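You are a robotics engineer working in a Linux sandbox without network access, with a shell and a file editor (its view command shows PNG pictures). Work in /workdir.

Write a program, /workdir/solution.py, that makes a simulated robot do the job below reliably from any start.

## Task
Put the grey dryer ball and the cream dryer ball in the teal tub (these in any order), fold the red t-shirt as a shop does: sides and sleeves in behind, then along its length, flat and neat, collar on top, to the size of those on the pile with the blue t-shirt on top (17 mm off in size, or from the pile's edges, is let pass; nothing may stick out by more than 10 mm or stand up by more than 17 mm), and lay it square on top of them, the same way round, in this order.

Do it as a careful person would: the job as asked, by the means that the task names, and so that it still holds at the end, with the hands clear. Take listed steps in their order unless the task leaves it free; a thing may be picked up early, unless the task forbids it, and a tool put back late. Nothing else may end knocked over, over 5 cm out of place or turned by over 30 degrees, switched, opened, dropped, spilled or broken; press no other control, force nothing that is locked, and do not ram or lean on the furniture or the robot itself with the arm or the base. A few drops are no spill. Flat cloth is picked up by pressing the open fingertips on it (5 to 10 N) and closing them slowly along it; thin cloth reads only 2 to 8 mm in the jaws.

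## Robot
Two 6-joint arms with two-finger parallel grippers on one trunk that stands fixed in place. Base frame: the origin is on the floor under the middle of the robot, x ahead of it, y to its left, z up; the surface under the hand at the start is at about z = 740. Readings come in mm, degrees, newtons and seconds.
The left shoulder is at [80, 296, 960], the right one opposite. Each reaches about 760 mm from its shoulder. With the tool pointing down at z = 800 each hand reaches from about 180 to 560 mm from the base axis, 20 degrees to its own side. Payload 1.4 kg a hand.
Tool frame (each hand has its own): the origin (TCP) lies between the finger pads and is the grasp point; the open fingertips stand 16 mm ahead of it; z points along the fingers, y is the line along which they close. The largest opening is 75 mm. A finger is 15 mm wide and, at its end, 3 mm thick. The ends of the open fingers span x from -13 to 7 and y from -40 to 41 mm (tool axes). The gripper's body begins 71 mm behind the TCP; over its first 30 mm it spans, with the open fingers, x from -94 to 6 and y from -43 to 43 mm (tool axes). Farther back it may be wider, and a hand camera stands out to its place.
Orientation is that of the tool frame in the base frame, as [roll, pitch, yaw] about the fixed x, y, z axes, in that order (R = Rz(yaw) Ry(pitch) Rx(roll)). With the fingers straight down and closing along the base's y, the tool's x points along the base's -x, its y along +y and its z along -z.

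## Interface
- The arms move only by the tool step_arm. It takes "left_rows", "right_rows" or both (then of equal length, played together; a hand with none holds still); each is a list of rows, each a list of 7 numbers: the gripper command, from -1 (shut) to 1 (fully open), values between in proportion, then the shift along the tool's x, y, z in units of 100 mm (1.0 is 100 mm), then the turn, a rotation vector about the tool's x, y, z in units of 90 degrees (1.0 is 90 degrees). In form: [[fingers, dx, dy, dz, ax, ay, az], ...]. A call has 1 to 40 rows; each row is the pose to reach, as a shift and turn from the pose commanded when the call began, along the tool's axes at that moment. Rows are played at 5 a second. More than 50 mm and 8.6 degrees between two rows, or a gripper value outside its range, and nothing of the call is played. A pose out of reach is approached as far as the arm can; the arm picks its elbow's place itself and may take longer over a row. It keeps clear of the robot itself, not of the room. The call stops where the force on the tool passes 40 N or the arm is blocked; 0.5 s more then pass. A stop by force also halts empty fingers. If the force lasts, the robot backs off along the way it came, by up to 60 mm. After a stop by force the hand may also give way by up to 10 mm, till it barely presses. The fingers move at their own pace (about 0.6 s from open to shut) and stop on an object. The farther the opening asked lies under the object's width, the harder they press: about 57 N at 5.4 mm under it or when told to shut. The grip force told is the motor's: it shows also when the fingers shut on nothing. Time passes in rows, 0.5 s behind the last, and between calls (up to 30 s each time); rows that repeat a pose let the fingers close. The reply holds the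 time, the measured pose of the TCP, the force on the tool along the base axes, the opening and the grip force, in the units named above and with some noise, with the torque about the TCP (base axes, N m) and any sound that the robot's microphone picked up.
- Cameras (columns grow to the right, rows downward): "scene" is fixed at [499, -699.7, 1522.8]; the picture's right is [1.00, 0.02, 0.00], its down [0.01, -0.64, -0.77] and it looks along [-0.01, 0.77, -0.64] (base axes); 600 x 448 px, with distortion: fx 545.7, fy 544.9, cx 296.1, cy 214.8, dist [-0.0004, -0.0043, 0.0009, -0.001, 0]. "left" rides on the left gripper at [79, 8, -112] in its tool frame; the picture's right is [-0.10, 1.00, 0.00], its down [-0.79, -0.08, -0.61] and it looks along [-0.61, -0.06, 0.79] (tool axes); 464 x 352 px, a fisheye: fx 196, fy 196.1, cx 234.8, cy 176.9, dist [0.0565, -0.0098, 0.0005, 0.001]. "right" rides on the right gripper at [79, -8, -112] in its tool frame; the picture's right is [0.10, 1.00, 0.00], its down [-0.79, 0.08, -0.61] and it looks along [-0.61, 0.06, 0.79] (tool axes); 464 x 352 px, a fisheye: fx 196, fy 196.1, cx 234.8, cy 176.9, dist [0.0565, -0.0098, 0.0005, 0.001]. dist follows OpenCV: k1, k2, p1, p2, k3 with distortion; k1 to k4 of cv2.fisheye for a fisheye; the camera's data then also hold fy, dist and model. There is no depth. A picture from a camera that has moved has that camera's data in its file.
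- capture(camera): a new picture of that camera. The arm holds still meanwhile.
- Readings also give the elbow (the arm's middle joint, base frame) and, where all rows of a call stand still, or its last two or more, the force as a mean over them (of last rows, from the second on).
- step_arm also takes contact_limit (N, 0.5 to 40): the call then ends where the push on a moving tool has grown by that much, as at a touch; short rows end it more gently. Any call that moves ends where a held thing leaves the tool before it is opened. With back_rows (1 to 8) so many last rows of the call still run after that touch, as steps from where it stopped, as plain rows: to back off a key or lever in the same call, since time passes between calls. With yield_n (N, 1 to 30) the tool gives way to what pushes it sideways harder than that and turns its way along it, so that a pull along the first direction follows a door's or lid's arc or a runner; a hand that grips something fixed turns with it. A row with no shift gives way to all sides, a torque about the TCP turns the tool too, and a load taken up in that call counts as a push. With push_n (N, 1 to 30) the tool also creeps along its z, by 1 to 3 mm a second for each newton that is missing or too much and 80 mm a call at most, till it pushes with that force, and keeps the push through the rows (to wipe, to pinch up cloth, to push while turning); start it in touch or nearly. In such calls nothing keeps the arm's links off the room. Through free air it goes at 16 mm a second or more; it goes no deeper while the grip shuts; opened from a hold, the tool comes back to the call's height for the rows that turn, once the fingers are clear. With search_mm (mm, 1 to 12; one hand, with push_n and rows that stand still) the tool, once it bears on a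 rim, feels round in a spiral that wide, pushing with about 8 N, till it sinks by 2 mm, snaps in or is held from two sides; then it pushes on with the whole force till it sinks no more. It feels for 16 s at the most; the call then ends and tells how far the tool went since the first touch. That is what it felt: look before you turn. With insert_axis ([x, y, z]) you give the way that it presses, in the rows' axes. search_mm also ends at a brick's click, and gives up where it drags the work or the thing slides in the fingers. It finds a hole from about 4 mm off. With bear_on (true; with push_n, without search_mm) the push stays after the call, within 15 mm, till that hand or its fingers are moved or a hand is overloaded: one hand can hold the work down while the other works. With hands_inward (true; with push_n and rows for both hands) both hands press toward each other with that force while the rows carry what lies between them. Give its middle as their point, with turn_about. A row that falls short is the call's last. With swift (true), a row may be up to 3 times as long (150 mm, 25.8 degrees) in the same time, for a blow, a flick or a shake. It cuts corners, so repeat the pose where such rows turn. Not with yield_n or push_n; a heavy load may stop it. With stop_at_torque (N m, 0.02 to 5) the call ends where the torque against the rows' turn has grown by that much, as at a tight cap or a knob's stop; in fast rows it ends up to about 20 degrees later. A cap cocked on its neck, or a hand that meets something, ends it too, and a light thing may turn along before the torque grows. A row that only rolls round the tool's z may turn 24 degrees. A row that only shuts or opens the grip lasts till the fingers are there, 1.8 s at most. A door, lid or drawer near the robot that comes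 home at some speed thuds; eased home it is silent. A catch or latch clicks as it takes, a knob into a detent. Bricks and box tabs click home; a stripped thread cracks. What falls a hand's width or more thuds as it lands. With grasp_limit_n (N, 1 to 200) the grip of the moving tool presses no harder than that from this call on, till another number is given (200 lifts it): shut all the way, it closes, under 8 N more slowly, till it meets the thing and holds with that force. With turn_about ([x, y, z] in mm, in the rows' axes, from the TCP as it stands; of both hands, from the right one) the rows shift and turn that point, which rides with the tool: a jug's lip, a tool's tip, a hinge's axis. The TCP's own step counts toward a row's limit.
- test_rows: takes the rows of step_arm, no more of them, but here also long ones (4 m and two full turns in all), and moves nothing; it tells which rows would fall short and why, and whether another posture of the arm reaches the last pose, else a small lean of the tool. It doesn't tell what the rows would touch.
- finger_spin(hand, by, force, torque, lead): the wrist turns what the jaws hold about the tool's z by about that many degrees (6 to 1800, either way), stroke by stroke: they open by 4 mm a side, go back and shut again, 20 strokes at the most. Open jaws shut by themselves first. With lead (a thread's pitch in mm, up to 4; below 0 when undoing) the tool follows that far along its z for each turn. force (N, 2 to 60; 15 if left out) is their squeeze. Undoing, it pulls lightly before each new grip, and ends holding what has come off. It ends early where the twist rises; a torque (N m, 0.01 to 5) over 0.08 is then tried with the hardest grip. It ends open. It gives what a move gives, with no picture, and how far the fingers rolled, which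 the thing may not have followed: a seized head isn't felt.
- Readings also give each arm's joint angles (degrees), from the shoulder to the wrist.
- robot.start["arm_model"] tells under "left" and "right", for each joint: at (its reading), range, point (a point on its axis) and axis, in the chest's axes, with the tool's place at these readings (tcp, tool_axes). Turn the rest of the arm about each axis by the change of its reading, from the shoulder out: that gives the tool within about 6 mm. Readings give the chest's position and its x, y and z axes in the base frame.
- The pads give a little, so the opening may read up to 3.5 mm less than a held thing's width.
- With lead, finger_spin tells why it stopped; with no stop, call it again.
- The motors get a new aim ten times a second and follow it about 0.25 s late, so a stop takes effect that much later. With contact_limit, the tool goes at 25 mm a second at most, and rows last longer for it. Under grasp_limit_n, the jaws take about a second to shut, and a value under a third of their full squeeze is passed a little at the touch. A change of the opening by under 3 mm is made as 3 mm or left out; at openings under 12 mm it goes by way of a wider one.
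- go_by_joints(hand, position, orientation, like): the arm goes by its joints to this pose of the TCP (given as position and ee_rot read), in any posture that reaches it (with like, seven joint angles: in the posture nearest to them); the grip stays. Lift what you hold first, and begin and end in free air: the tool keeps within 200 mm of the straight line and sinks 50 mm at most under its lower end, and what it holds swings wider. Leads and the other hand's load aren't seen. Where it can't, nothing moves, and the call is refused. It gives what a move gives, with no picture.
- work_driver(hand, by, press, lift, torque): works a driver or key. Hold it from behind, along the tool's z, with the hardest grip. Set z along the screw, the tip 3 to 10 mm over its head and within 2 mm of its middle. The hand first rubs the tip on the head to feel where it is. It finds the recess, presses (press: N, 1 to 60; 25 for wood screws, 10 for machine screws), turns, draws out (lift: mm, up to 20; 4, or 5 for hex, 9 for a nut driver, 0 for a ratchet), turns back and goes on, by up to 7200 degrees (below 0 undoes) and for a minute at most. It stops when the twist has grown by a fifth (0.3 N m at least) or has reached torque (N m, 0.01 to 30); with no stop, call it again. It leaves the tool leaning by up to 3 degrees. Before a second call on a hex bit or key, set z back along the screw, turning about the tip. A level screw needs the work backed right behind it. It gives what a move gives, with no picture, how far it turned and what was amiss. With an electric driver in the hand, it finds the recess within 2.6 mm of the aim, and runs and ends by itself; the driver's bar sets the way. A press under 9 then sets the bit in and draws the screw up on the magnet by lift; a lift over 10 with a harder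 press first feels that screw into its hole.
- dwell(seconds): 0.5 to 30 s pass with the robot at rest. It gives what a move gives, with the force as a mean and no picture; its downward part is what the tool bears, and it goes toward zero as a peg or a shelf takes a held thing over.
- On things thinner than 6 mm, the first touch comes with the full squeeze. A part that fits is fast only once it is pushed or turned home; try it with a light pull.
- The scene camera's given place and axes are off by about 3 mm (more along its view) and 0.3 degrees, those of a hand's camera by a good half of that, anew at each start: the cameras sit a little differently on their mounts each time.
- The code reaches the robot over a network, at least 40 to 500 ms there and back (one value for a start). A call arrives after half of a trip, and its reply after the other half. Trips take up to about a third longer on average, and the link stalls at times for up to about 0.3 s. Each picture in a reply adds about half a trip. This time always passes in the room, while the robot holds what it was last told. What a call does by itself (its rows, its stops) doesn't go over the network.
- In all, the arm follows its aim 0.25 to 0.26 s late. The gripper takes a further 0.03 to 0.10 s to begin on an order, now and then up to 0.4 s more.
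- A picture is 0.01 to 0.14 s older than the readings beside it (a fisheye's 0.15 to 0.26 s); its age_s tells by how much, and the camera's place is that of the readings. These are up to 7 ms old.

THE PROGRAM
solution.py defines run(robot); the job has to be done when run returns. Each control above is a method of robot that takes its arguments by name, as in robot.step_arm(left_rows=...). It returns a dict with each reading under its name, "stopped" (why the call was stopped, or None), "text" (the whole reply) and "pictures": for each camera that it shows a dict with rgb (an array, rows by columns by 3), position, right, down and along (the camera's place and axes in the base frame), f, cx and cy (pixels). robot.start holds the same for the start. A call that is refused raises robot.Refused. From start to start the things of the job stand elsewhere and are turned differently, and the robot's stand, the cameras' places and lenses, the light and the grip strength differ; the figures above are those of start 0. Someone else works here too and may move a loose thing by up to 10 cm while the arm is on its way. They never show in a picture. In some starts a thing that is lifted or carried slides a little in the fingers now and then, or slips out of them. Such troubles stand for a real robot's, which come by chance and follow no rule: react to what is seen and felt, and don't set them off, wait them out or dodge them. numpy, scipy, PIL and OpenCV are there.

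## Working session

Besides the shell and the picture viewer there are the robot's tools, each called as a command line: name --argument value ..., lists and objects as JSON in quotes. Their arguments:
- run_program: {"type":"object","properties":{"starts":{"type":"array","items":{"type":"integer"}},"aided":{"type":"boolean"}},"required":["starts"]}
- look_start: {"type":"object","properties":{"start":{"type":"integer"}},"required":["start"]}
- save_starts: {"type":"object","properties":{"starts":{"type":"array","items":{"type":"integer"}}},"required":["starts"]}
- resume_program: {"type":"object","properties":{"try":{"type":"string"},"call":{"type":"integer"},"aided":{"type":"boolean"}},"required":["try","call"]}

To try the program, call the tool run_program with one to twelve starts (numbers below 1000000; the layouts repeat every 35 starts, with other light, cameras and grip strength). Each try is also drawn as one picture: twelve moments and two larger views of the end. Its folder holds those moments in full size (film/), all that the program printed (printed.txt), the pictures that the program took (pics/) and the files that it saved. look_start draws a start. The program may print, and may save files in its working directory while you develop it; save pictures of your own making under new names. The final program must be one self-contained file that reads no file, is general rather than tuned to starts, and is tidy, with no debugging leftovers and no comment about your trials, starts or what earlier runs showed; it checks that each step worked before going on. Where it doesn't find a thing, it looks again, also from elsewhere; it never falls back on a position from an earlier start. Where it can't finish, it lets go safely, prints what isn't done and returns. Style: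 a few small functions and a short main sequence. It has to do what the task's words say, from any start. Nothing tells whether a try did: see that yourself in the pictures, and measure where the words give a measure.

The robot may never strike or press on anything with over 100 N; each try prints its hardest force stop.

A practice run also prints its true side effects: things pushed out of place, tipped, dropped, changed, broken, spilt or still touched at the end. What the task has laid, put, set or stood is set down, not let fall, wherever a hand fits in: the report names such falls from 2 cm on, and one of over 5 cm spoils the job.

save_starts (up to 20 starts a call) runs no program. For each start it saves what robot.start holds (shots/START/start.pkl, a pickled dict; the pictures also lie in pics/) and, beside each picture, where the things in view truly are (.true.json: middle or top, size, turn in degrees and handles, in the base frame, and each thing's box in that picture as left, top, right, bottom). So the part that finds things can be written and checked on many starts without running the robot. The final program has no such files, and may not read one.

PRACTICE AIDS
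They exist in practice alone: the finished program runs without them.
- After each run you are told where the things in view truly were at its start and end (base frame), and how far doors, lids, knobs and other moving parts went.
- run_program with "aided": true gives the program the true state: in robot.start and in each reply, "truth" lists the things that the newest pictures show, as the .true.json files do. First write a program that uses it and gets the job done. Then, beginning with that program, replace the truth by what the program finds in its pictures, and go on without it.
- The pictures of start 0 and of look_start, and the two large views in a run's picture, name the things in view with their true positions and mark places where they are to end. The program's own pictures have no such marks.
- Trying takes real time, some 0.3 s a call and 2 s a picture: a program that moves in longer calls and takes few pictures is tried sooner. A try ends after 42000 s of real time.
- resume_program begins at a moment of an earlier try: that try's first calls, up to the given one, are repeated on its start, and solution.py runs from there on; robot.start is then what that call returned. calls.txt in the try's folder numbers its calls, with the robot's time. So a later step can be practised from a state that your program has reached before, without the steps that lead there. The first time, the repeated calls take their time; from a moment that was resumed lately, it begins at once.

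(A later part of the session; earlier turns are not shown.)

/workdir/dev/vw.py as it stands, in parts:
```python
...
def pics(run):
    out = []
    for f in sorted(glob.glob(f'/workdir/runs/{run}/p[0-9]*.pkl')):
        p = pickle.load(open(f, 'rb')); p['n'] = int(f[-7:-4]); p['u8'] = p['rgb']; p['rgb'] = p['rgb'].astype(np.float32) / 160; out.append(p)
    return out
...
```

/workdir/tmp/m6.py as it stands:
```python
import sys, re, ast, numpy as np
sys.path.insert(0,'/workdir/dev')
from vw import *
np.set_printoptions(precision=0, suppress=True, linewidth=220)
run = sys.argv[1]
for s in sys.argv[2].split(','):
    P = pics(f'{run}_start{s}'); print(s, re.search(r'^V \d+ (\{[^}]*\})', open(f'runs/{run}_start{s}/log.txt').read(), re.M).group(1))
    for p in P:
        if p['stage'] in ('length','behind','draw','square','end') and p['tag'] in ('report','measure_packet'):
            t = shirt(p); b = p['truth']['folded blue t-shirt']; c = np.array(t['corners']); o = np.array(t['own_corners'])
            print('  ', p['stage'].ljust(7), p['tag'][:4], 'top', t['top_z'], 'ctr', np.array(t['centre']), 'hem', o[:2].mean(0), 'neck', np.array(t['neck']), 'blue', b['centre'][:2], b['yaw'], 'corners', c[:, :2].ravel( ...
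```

View /workdir/v/a1.png

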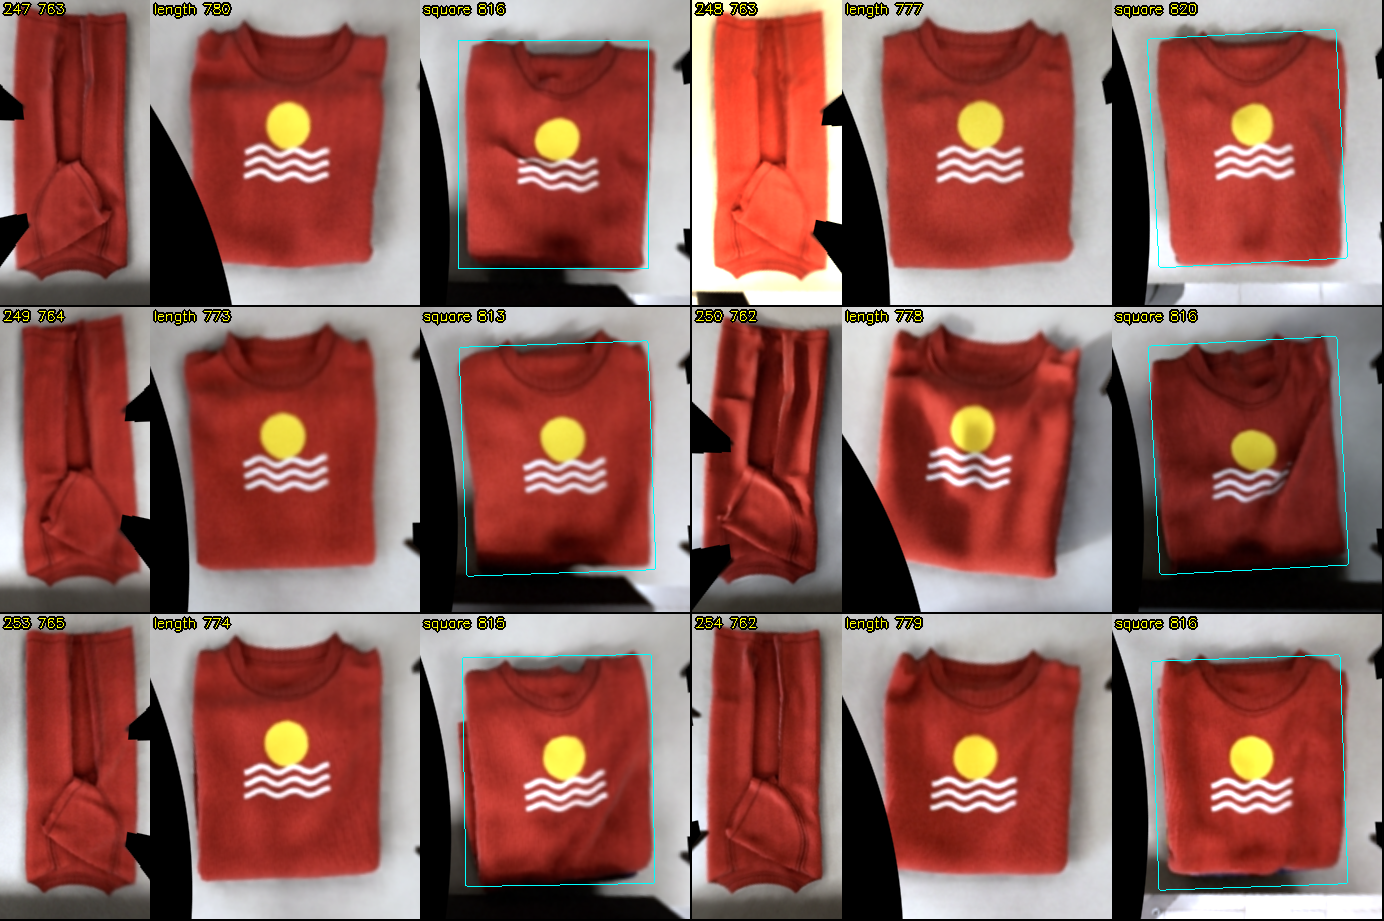

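View /workdir/v/a2.png

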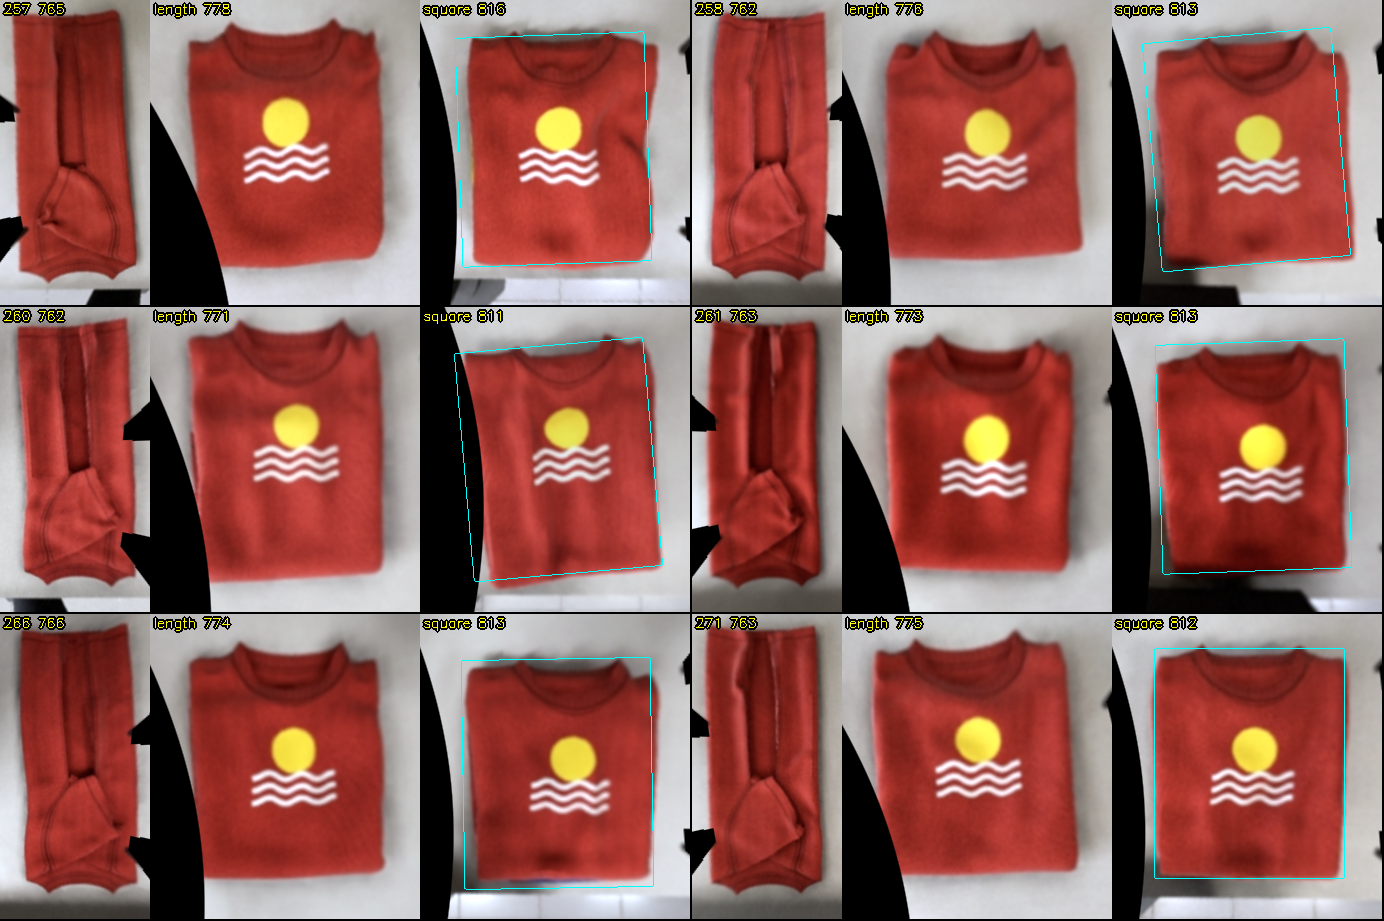

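```bash
cd /workdir && grep TRUTH runs/017_start271/log.txt | tail -1; python - <<'E'
import sys; sys.path.insert(0,'/workdir/dev')
from vw import *
P=pics('017_start271'); print(P[-1]['truth']['folded blue t-shirt']); print(P[-1]['truth']['folded yellow t-shirt']); print(P[-1]['truth']['red t-shirt'])
E
python tmp/m6.py 017 247,248,249,250,253,254,257,258,260,261,266,271 | cut -c1-200
```

```text
TRUTH end {'centre': [332.0, -422.0, 793.0], 'corners': [[450.0, -521.0, 785.0], [450.0, -329.0, 786.0], [229.0, -334.0, 799.0], [223.0, -509.0, 789.0]], 'top_z': 812.0, 'own_corners': [[394.0, -408.0, 790.0], [395.0, -449.0, 791.0], [388.0, -375.0, 797.0], [375.0, -453.0, 790.0]], 'lies_open': 0.31, 'neck': [456.0, -426.0, 776.0]}
{'name': 'folded blue t-shirt', 'centre': [336.0, -424.0, 771.0], 'size': [189.0, 229.0, 21.0], 'yaw': -90.0, 'tilt': 0, 'foot_top_z': [761.0, 782.0]}
{'name': 'folded yellow t-shirt', 'centre': [334.0, -422.0, 750.0], 'size': [189.0, 229.0, 21.0], 'yaw': -93.0, 'tilt': 0, 'foot_top_z': [738.0, 762.0]}
{'name': 'red t-shirt', 'centre': [332.0, -422.0, 793.0], 'corners': [[450.0, -521.0, 785.0], [450.0, -329.0, 786.0], [229.0, -334.0, 799.0], [223.0, -509.0, 789.0]], 'top_z': 812.0, 'own_corners': [[394.0, -408.0, 790.0], [395.0, -449.0, 791.0], [388.0, -375.0, 797.0], [375.0, -453.0, 790.0]], 'lies_open': 0.31, 'neck': [456.0, -426.0, 776.0]}
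247 {'drop': 25, 'watch': True, 'lift': 53}
   length  repo top 764.0 ctr [444.  16. 747.] hem [658.  11. 750.] neck [252.  12. 742.] blue [286.0, -370.0] -90.0 corners [252. -44. 665. -73. 672.  96. 249.  59.]
   length  repo top 861.0 ctr [369.  30. 770.] hem [581.  32. 751.] neck [212.  23. 852.] blue [286.0, -370.0] -90.0 corners [234. -69. 591. -52. 590. 116. 215. 101.]
   length  repo top 871.0 ctr [481.  32. 768.] hem [582.  32. 750.] neck [543.  23. 855.] blue [286.0, -370.0] -90.0 corners [391. -49. 591. -53. 591. 117. 388. 114.]
   length  repo top 865.0 ctr [529.  31. 769.] hem [582.  32. 750.] neck [626.  23. 844.] blue [286.0, -370.0] -90.0 corners [608. -54. 617.  96. 433. 121. 428. -49.]
   length  repo top 806.0 ctr [533.  32. 755.] hem [582.  32. 749.] neck [644.  23. 789.] blue [286.0, -370.0] -90.0 corners [616. -67. 637. 100. 429. 116. 429. -49.]
   length  meas top 780.0 ctr [534.  31. 752.] hem [582.  32. 749.] neck [663.  21. 742.] blue [286.0, -370.0] -90.0 corners [652. -70. 655. 120. 429. 116. 429. -49.]
   behind  meas top 780.0 ctr [ 545. -359.  752.] hem [ 593. -356.  749.] neck [ 675. -359.  742.] blue [286.0, -370.0] -90.0 corners [ 446. -447.  672. -451.  657. -260.  436. -283.]
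   draw    meas top 822.0 ctr [ 289. -375.  793.] hem [ 339. -374.  790.] neck [ 409. -394.  765.] blue [286.0, -370.0] -90.0 corners [ 397. -486.  412. -289.  193. -288.  181. -443.]
   square  meas top 817.0 ctr [ 288. -375.  792.] hem [ 338. -374.  790.] neck [ 408. -393.  766.] blue [286.0, -370.0] -90.0 corners [ 397. -486.  412. -289.  186. -293.  178. -443.]
   square  meas top 816.0 ctr [ 288. -373.  792.] hem [ 338. -374.  790.] neck [ 407. -388.  768.] blue [286.0, -370.0] -90.0 corners [ 400. -481.  409. -286.  186. -292.  179. -443.]
   square  meas top 816.0 ctr [ 287. -372.  792.] hem [ 338. -374.  790.] neck [ 406. -384.  769.] blue [286.0, -370.0] -90.0 corners [ 401. -475.  408. -285.  185. -292.  179. -443.]
   square  meas top 816.0 ctr [ 287. -372.  792.] hem [ 338. -374.  790.] neck [ 406. -382.  770.] blue [286.0, -370.0] -90.0 corners [ 402. -472.  407. -284.  185. -292.  179. -443.]
   end     repo top 816.0 ctr [ 287. -372.  792.] hem [ 338. -374.  790.] neck [ 406. -382.  770.] blue [286.0, -370.0] -90.0 corners [ 402. -472.  407. -284.  185. -292.  179. -443.]
248 {'drop': 25, 'lift': 75, 'press_yaw': -90, 'spot': 120}
   length  meas top 777.0 ctr [531. -22. 752.] hem [580. -18. 748.] neck [664. -26. 742.] blue [385.0, -367.0] -87.0 corners [ 426. -104.  654. -110.  653.   71.  422.   62.]
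   behind  meas top 777.0 ctr [ 649. -342.  752.] hem [ 698. -334.  748.] neck [ 781. -334.  742.] blue [385.0, -367.0] -87.0 corners [ 551. -432.  780. -419.  760. -238.  535. -267.]
   draw    meas top 820.0 ctr [ 376. -374.  793.] hem [ 426. -370.  790.] neck [ 506. -394.  778.] blue [385.0, -367.0] -87.0 corners [ 485. -477.  505. -290.  273. -291.  268. -442.]
   square  meas top 811.0 ctr [ 375. -374.  792.] hem [ 426. -370.  790.] neck [ 506. -394.  779.] blue [385.0, -367.0] -87.0 corners [ 485. -477.  504. -289.  271. -290.  265. -443.]
   square  meas top 814.0 ctr [ 379. -370.  792.] hem [ 426. -368.  789.] neck [ 508. -380.  772.] blue [385.0, -367.0] -87.0 corners [ 494. -469.  507. -282.  272. -290.  270. -442.]
   square  meas top 818.0 ctr [ 381. -368.  792.] hem [ 426. -368.  790.] neck [ 509. -371.  767.] blue [386.0, -367.0] -87.0 corners [ 272. -442.  501. -462.  506. -273.  272. -290.]
   square  meas top 820.0 ctr [ 381. -367.  792.] hem [ 426. -368.  790.] neck [ 509. -370.  766.] blue [386.0, -367.0] -87.0 corners [ 272. -442.  502. -461.  506. -272.  272. -290.]
   end     repo top 820.0 ctr [ 381. -367.  792.] hem [ 426. -368.  790.] neck [ 509. -370.  766.] blue [386.0, -367.0] -87.0 corners [ 272. -442.  502. -461.  506. -272.  272. -290.]
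249 {'drop': 25, 'cap': 95, 'lift': 100}
   length  meas top 773.0 ctr [530. -18. 752.] hem [581. -25. 748.] neck [658. -11. 742.] blue [279.0, -367.0] -88.0 corners [ 426. -106.  651. -103.  640.   80.  427.   64.]
   behind  meas top 774.0 ctr [ 547. -345.  752.] hem [ 598. -351.  748.] neck [ 674. -336.  742.] blue [279.0, -367.0] -88.0 corners [ 444. -435.  668. -428.  652. -244.  443. -264.]
   draw    meas top 817.0 ctr [ 280. -363.  793.] hem [ 330. -363.  790.] neck [ 404. -361.  768.] blue [279.0, -367.0] -88.0 corners [ 176. -447.  399. -453.  391. -265.  168. -286.]
   square  meas top 816.0 ctr [ 279. -363.  792.] hem [ 330. -362.  790.] neck [ 403. -360.  769.] blue [279.0, -367.0] -88.0 corners [ 175. -447.  401. -450.  388. -263.  167. -285.]
   square  meas top 813.0 ctr [ 277. -366.  792.] hem [ 328. -365.  790.] neck [ 402. -362.  772.] blue [279.0, -368.0] -88.0 corners [ 174. -453.  400. -451.  384. -264.  165. -287.]
   end     repo top 813.0 ctr [ 277. -366.  792.] hem [ 328. -365.  790.] neck [ 402. -362.  772.] blue [279.0, -368.0] -88.0 corners [ 174. -453.  400. -451.  384. -264.  165. -287.]
250 {'drop': 45, 'watch': True, 'lift': 75, 'hitch': 9}
   length  repo top 763.0 ctr [451.  33. 746.] hem [656.  16. 750.] neck [265.  37. 745.] blue [287.0, -266.0] -87.0 corners [658. -71. 676.  98. 264.  84. 265. -16.]
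   length  repo top 857.0 ctr [346.  50. 770.] hem [556.  24. 750.] neck [190.  61. 850.] blue [287.0, -266.0] -87.0 corners [556. -61. 576. 106. 223. 157. 200. -31.]
   length  repo top 873.0 ctr [455.  41. 770.] hem [556.  24. 750.] neck [499.  36. 861.] blue [287.0, -266.0] -87.0 corners [556. -62. 577. 106. 373. 135. 355. -35.]
   length  repo top 873.0 ctr [502.  38. 770.] hem [557.  24. 749.] neck [575.  30. 861.] blue [287.0, -266.0] -87.0 corners [556. -63. 599. 111. 406. 131. 396. -41.]
   length  repo top 814.0 ctr [511.  36. 756.] hem [558.  24. 748.] neck [611.  24. 801.] blue [287.0, -266.0] -87.0 corners [597. -60. 632. 103. 415. 132. 401. -41.]
   length  meas top 778.0 ctr [519.  38. 752.] hem [564.  25. 748.] neck [646.  22. 742.] blue [287.0, -266.0] -87.0 corners [629. -67. 649. 115. 424. 136. 407. -37.]
   behind  meas top 777.0 ctr [ 540. -242.  752.] hem [ 587. -246.  748.] neck [ 667. -232.  742.] blue [287.0, -266.0] -87.0 corners [ 444. -336.  670. -321.  651. -140.  429. -163.]
   draw    meas top 817.0 ctr [ 287. -256.  793.] hem [ 337. -252.  790.] neck [ 406. -232.  772.] blue [287.0, -266.0] -87.0 corners [ 200. -357.  423. -324.  381. -143.  169. -195.]
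   square  meas top 814.0 ctr [ 286. -255.  792.] hem [ 336. -252.  790.] neck [ 406. -232.  772.] blue [287.0, -266.0] -87.0 corners [ 197. -358.  423. -324.  381. -143.  170. -192.]
   square  meas top 815.0 ctr [ 284. -263.  793.] hem [ 334. -260.  790.] neck [ 405. -246.  777.] blue [287.0, -266.0] -87.0 corners [ 192. -360.  416. -339.  384. -155.  171. -192.]
   square  meas top 814.0 ctr [ 282. -265.  793.] hem [ 333. -260.  790.] neck [ 402. -252.  783.] blue [287.0, -266.0] -87.0 corners [ 191. -361.  411. -343.  384. -162.  171. -192.]
   square  meas top 816.0 ctr [ 281. -265.  793.] hem [ 333. -260.  790.] neck [ 397. -255.  783.] blue [286.0, -266.0] -87.0 corners [ 190. -361.  408. -343.  384. -169.  171. -192.]
   end     repo top 816.0 ctr [ 281. -265.  793.] hem [ 333. -260.  790.] neck [ 397. -255.  783.] blue [286.0, -266.0] -87.0 corners [ 190. -361.  408. -343.  384. -169.  171. -192.]
253 {'drop': 45, 'lift': 100, 'hitch': 9, 'press_yaw': -90, 'spot': 120}
   length  meas top 774.0 ctr [518. -11. 751.] hem [574.  -2. 749.] neck [647. -11. 742.] blue [279.0, -341.0] -89.0 corners [ 419. -100.  639. -101.  640.   77.  409.   73.]
   behind  meas top 774.0 ctr [ 537. -328.  751.] hem [ 592. -318.  749.] neck [ 666. -324.  742.] blue [279.0, -341.0] -89.0 corners [ 440. -418.  661. -415.  655. -236.  428. -246.]
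   draw    meas top 819.0 ctr [ 288. -328.  792.] hem [ 346. -311.  791.] neck [ 401. -314.  759.] blue [279.0, -341.0] -89.0 corners [ 200. -419.  419. -406.  388. -228.  171. -264.]
   square  meas top 816.0 ctr [ 288. -328.  792.] hem [ 346. -310.  791.] neck [ 401. -312.  759.] blue [279.0, -341.0] -89.0 corners [ 198. -421.  419. -405.  387. -227.  171. -262.]
   square  meas top 815.0 ctr [ 285. -332.  792.] hem [ 344. -314.  790.] neck [ 400. -322.  763.] blue [279.0, -341.0] -89.0 corners [ 196. -422.  414. -413.  389. -231.  170. -262.]
   square  meas top 815.0 ctr [ 282. -338.  792.] hem [ 341. -322.  790.] neck [ 401. -333.  770.] blue [279.0, -341.0] -89.0 corners [ 191. -425.  409. -422.  389. -242.  171. -263.]
   end     repo top 815.0 ctr [ 282. -338.  792.] hem [ 341. -322.  790.] neck [ 401. -333.  770.] blue [279.0, -341.0] -89.0 corners [ 191. -425.  409. -422.  389. -242.  171. -263.]
254 {'drop': 45, 'cap': 95, 'lift': 53, 'hitch': 9}
   length  meas top 779.0 ctr [530.  10. 752.] hem [606.  12. 749.] neck [643.   2. 742.] blue [338.0, -333.0] -89.0 corners [632. -94. 639.  81. 432. 101. 425. -77.]
   behind  meas top 779.0 ctr [ 603. -317.  752.] hem [ 679. -306.  749.] neck [ 717. -313.  742.] blue [338.0, -333.0] -89.0 corners [ 507. -411.  714. -411.  703. -234.  498. -236.]
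   draw    meas top 822.0 ctr [ 332. -333.  794.] hem [ 412. -326.  790.] neck [ 445. -338.  778.] blue [327.0, -334.0] -88.0 corners [ 231. -413.  431. -438.  440. -252.  232. -252.]
   square  meas top 815.0 ctr [ 332. -333.  793.] hem [ 412. -326.  790.] neck [ 444. -338.  779.] blue [328.0, -334.0] -88.0 corners [ 232. -413.  431. -438.  439. -252.  229. -253.]
   square  meas top 816.0 ctr [ 333. -332.  793.] hem [ 412. -325.  790.] neck [ 446. -335.  777.] blue [328.0, -334.0] -88.0 corners [ 233. -415.  434. -436.  440. -248.  229. -252.]
   end     repo top 816.0 ctr [ 333. -332.  793.] hem [ 412. -325.  790.] neck [ 446. -335.  777.] blue [328.0, -334.0] -88.0 corners [ 233. -415.  434. -436.  440. -248.  229. -252.]
257 {'drop': 45, 'sum': 380, 'lift': 100, 'pat_u': 35}
   length  meas top 778.0 ctr [541.  15. 753.] hem [588.  23. 751.] neck [671.  18. 742.] blue [381.0, -299.0] -88.0 corners [442. -71. 662. -73. 657. 113. 437. 101.]
   behind  meas top 777.0 ctr [ 648. -282.  753.] hem [ 696. -274.  751.] neck [ 777. -278.  742.] blue [381.0, -299.0] -88.0 corners [ 550. -368.  770. -370.  762. -183.  545. -197.]
   draw    meas top 822.0 ctr [ 373. -307.  795.] hem [ 420. -306.  794.] neck [ 501. -320.  779.] blue [380.0, -299.0] -88.0 corners [ 476. -417.  498. -221.  277. -216.  265. -375.]
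   square  meas top 815.0 ctr [ 372. -307.  794.] hem [ 420. -306.  794.] neck [ 501. -320.  779.] blue [381.0, -299.0] -88.0 corners [ 477. -417.  498. -221.  274. -214.  261. -377.]
   square  meas top 815.0 ctr [ 376. -302.  794.] hem [ 422. -298.  795.] neck [ 502. -309.  773.] blue [381.0, -298.0] -88.0 corners [ 485. -408.  501. -215.  274. -214.  271. -380.]
   square  meas top 815.0 ctr [ 377. -301.  794.] hem [ 422. -296.  796.] neck [ 502. -307.  773.] blue [381.0, -298.0] -88.0 corners [ 487. -404.  501. -213.  274. -214.  273. -380.]
   square  meas top 816.0 ctr [ 377. -300.  794.] hem [ 423. -296.  796.] neck [ 502. -305.  772.] blue [381.0, -298.0] -88.0 corners [ 490. -401.  500. -210.  274. -214.  274. -380.]
   end     repo top 816.0 ctr [ 377. -300.  794.] hem [ 423. -296.  796.] neck [ 502. -305.  772.] blue [381.0, -298.0] -88.0 corners [ 490. -401.  500. -210.  274. -214.  274. -380.]
258 {'drop': 70, 'sum': 380, 'lift': 75, 'pat_u': 35}
   length  meas top 776.0 ctr [537.  -9. 753.] hem [602.  -6. 748.] neck [657. -14. 742.] blue [293.0, -447.0] -85.0 corners [ 446. -105.  653.  -98.  649.   76.  435.   82.]
   behind  meas top 776.0 ctr [ 548. -414.  753.] hem [ 612. -408.  748.] neck [ 667. -412.  742.] blue [293.0, -447.0] -85.0 corners [ 462. -516.  669. -496.  653. -322.  440. -330.]
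   draw    meas top 819.0 ctr [ 289. -448.  793.] hem [ 356. -440.  790.] neck [ 410. -456.  783.] blue [293.0, -447.0] -85.0 corners [ 196. -540.  401. -545.  400. -353.  180. -366.]
   square  meas top 814.0 ctr [ 288. -448.  793.] hem [ 355. -440.  790.] neck [ 409. -456.  783.] blue [293.0, -447.0] -85.0 corners [ 193. -542.  400. -546.  398. -352.  181. -365.]
   square  meas top 813.0 ctr [ 289. -447.  793.] hem [ 356. -439.  790.] neck [ 411. -452.  783.] blue [293.0, -446.0] -85.0 corners [ 197. -540.  403. -541.  398. -349.  181. -365.]
   end     repo top 813.0 ctr [ 289. -447.  793.] hem [ 356. -439.  790.] neck [ 411. -452.  783.] blue [293.0, -446.0] -85.0 corners [ 197. -540.  403. -541.  398. -349.  181. -365.]
260 {'drop': 25, 'sum': 380, 'watch': True, 'lift': 100, 'hitch': 9, 'press_yaw': -90, 'spot': 120}
   length  repo top 763.0 ctr [463.  -8. 746.] hem [675.  -0. 752.] neck [277. -11. 742.] blue [390.0, -438.0] -85.0 corners [271. -66. 686. -87. 677.  88. 275.  39.]
   length  repo top 862.0 ctr [347.  -8. 771.] hem [562.   8. 753.] neck [189. -21. 851.] blue [390.0, -438.0] -85.0 corners [ 218. -115.  575.  -77.  562.   96.  176.   35.]
   length  repo top 874.0 ctr [470.  -2. 768.] hem [562.   8. 752.] neck [525.  -9. 860.] blue [390.0, -438.0] -85.0 corners [378. -95. 575. -77. 562.  97. 371.  82.]
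   length  repo top 870.0 ctr [523.  -1. 768.] hem [564.   9. 752.] neck [619.  -8. 844.] blue [390.0, -438.0] -85.0 corners [418. -91. 619. -77. 596.  82. 413.  83.]
   length  repo top 813.0 ctr [527.   0. 754.] hem [563.   9. 750.] neck [632.  -7. 795.] blue [390.0, -438.0] -85.0 corners [420. -91. 637. -78. 612.  91. 413.  84.]
   length  meas top 771.0 ctr [529.   0. 751.] hem [563.   9. 750.] neck [668.  -5. 742.] blue [390.0, -438.0] -85.0 corners [420. -91. 661. -90. 653.  97. 413.  84.]
   behind  meas top 770.0 ctr [ 662. -401.  751.] hem [ 696. -390.  750.] neck [ 800. -390.  742.] blue [390.0, -438.0] -85.0 corners [ 564. -504.  803. -475.  770. -288.  540. -331.]
   draw    meas top 812.0 ctr [ 387. -438.  791.] hem [ 423. -419.  790.] neck [ 513. -446.  763.] blue [390.0, -438.0] -85.0 corners [ 280. -529.  516. -529.  509. -341.  266. -367.]
   square  meas top 810.0 ctr [ 386. -438.  791.] hem [ 423. -419.  790.] neck [ 513. -446.  763.] blue [390.0, -438.0] -85.0 corners [ 278. -530.  516. -529.  509. -341.  268. -363.]
   square  meas top 809.0 ctr [ 388. -436.  791.] hem [ 423. -418.  790.] neck [ 513. -444.  761.] blue [390.0, -438.0] -85.0 corners [ 281. -530.  519. -526.  509. -337.  268. -363.]
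   square  meas top 811.0 ctr [ 389. -435.  791.] hem [ 422. -418.  790.] neck [ 513. -441.  760.] blue [390.0, -438.0] -85.0 corners [ 283. -529.  521. -523.  508. -334.  268. -363.]
   square  meas top 811.0 ctr [ 389. -435.  791.] hem [ 422. -418.  790.] neck [ 512. -439.  759.] blue [390.0, -438.0] -85.0 corners [ 284. -529.  522. -521.  508. -333.  268. -363.]
   end     repo top 811.0 ctr [ 389. -435.  791.] hem [ 422. -418.  790.] neck [ 512. -439.  759.] blue [390.0, -438.0] -85.0 corners [ 284. -529.  522. -521.  508. -333.  268. -363.]
261 {'drop': 45, 'sum': 380, 'cap': 95, 'lift': 75, 'hitch': 9, 'pat_u': 35}
   length  meas top 773.0 ctr [538.  21. 752.] hem [602.  18. 749.] neck [661.  10. 742.] blue [289.0, -389.0] -88.0 corners [654. -71. 656. 110. 435. 104. 431. -63.]
   behind  meas top 772.0 ctr [ 544. -372.  752.] hem [ 608. -371.  749.] neck [ 667. -375.  742.] blue [289.0, -389.0] -88.0 corners [ 441. -461.  665. -457.  655. -276.  438. -294.]
   draw    meas top 816.0 ctr [ 285. -382.  793.] hem [ 350. -376.  791.] neck [ 408. -386.  775.] blue [288.0, -389.0] -88.0 corners [ 186. -470.  407. -471.  394. -282.  176. -313.]
   square  meas top 813.0 ctr [ 284. -381.  793.] hem [ 348. -376.  791.] neck [ 407. -384.  777.] blue [288.0, -389.0] -88.0 corners [ 184. -470.  405. -471.  392. -280.  174. -312.]
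   square  meas top 813.0 ctr [ 284. -383.  793.] hem [ 349. -376.  791.] neck [ 407. -387.  779.] blue [288.0, -389.0] -88.0 corners [ 184. -471.  405. -473.  394. -286.  174. -313.]
   end     repo top 813.0 ctr [ 284. -383.  793.] hem [ 349. -376.  791.] neck [ 407. -387.  779.] blue [288.0, -389.0] -88.0 corners [ 184. -471.  405. -473.  394. -286.  174. -313.]
266 {'drop': 25, 'sum': 400, 'lift': 53, 'hitch': 9}
   length  meas top 774.0 ctr [520.   2. 752.] hem [582.  15. 748.] neck [644.  -5. 742.] blue [327.0, -479.0] -89.0 corners [418. -90. 636. -91. 631. 100. 417.  86.]
   behind  meas top 773.0 ctr [ 588. -468.  751.] hem [ 650. -455.  748.] neck [ 711. -474.  742.] blue [327.0, -479.0] -89.0 corners [ 493. -566.  704. -561.  698. -369.  487. -382.]
   draw    meas top 815.0 ctr [ 325. -478.  792.] hem [ 390. -468.  790.] neck [ 440. -494.  768.] blue [318.0, -480.0] -89.0 corners [ 223. -567.  431. -578.  437. -386.  224. -395.]
   square  meas top 813.0 ctr [ 324. -478.  792.] hem [ 390. -467.  790.] neck [ 439. -492.  769.] blue [318.0, -480.0] -89.0 corners [ 223. -567.  431. -578.  435. -384.  219. -397.]
   end     repo top 813.0 ctr [ 324. -478.  792.] hem [ 390. -467.  790.] neck [ 439. -492.  769.] blue [318.0, -480.0] -89.0 corners [ 223. -567.  431. -578.  435. -384.  219. -397.]
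271 {'drop': 45, 'bite': 26, 'lift': 75, 'press_yaw': -90, 'spot': 120}
   length  meas top 775.0 ctr [534.  11. 752.] hem [594.   7. 749.] neck [661.  20. 742.] blue [336.0, -424.0] -90.0 corners [431. -88. 663. -75. 648. 110. 430.  99.]
   behind  meas top 774.0 ctr [ 597. -420.  752.] hem [ 658. -427.  750.] neck [ 723. -416.  742.] blue [336.0, -424.0] -90.0 corners [ 490. -514.  722. -511.  714. -325.  498. -327.]
   draw    meas top 815.0 ctr [ 333. -422.  793.] hem [ 394. -428.  790.] neck [ 456. -426.  775.] blue [336.0, -424.0] -90.0 corners [ 450. -521.  453. -331.  232. -335.  223. -508.]
   square  meas top 812.0 ctr [ 332. -422.  793.] hem [ 394. -428.  790.] neck [ 456. -426.  776.] blue [336.0, -424.0] -90.0 corners [ 450. -521.  450. -329.  229. -334.  223. -509.]
   end     repo top 812.0 ctr [ 332. -422.  793.] hem [ 394. -428.  790.] neck [ 456. -426.  776.] blue [336.0, -424.0] -90.0 corners [ 450. -521.  450. -329.  229. -334.  223. -509.]
```

```bash
cd /workdir && cat dev/vw.py; cat tmp/s6.py; ls runs/017_start271 | head -20; ls runs/017_start271/film
```

```text
"""Viewing of the pictures kept by a run."""
import sys, glob, pickle, re, numpy as np, cv2
sys.path.insert(0, '/workdir')
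G = {}
for f in ('a_geo', 'b_see', 'c_arm', 'd_cal', 'e_ball', 'f_fold'): exec(open(f'/workdir/src/{f}.py').read(), G)
G['log'] = lambda *a: None
def pics(run):
    out = []
    for f in sorted(glob.glob(f'/workdir/runs/{run}/p[0-9]*.pkl')):
        p = pickle.load(open(f, 'rb')); p['n'] = int(f[-7:-4]); p['u8'] = p['rgb']; p['rgb'] = p['rgb'].astype(np.float32) / 160; out.append(p)
    return out
def pick(P, stage=None, tag=None, camera=None):
    return [p for p in P if (stage is None or p['stage'] == stage) and (tag is None or p['tag'] == tag) and (camera is None or p['camera'] == camera)]
def top(p, c, rx, ry, z, s=1.0, label='', marks=(), polys=()):
    xs = c[0] + rx - np.arange(int(2 * rx * s)) / s; ys = c[1] + ry - np.arange(int(2 * ry * s)) / s
    g = G['point'](np.stack(np.meshgrid(xs, ys, indexing='ij'), -1), z)
    im = np.clip(G['sample'](p, g) * 200, 0, 255).astype(np.uint8).copy()
    px = lambda m: (int(round((c[1] + ry - m[1]) * s)), int(round((c[0] + rx - m[0]) * s)))
    for m in marks: cv2.circle(im, px(m), 2, (0, 255, 0), -1)
    for poly in polys: cv2.polylines(im, [np.array([px(m[:2]) for m in poly])], True, (0, 255, 255), 1)
    cv2.putText(im, label, (3, 13), 0, 0.45, (0, 0, 0), 3); cv2.putText(im, label, (3, 13), 0, 0.45, (255, 255, 0), 1)
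    return im
def raw(p, label='', s=1.0, box=None):
    im = np.clip(p['rgb'] * 200, 0, 255).astype(np.uint8)
    if box: im = im[box[1]:box[3], box[0]:box[2]]
    im = cv2.resize(im, None, fx=s, fy=s, interpolation=cv2.INTER_CUBIC)
    cv2.putText(im, label, (3, 13), 0, 0.45, (0, 0, 0), 3); cv2.putText(im, label, (3, 13), 0, 0.45, (255, 255, 0), 1)
    return im
def sheet(ims, cols, name='/workdir/v/a.png'):
    h = max(i.shape[0] for i in ims); w = max(i.shape[1] for i in ims); rows = -(-len(ims) // cols)
    S = np.zeros((rows * (h + 2), cols * (w + 2), 3), np.uint8)
    for k, i in enumerate(ims): S[k // cols * (h + 2):, k % cols * (w + 2):][:i.shape[0], :i.shape[1]] = i
    cv2.imwrite(name, S[..., ::-1]); print(name, S.shape)
def shirt(p): return p['truth']['red t-shirt']
import sys, re, numpy as np
sys.path.insert(0,'/workdir/dev')
from vw import *
ims=[]
for spec in sys.argv[1:]:
    run, ns = spec.split(':'); P = {p['n']: p for p in pics(run)}
    for n in ns.split(','):
        p = P[int(n)]; im = p['whole'] if 'whole' in p else p['u8']
        im = np.clip(im.astype(float) * 1.25, 0, 255).astype(np.uint8)
        im = cv2.resize(im[70:300, 110:360], None, fx=1.8, fy=1.8, interpolation=cv2.INTER_CUBIC)
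        cv2.putText(im, f"{run} {n} {p['camera']}", (3, 15), 0, 0.55, (255, 255, 0), 2); ims.append(im)
sheet(ims, 3)
calls.txt
film
film.png
log.txt
p001.pkl
p002.pkl
p003.pkl
p004.pkl
p005.pkl
p006.pkl
p007.pkl
p008.pkl
p009.pkl
p010.pkl
p011.pkl
p012.pkl
p013.pkl
p014.pkl
p015.pkl
p016.pkl
00_0s.png
01_12s.png
02_34s.png
03_69s.png
04_96s.png
05_117s.png
06_148s.png
07_193s.png
08_245s.png
09_311s.png
10_397s.png
11_470s.png
```

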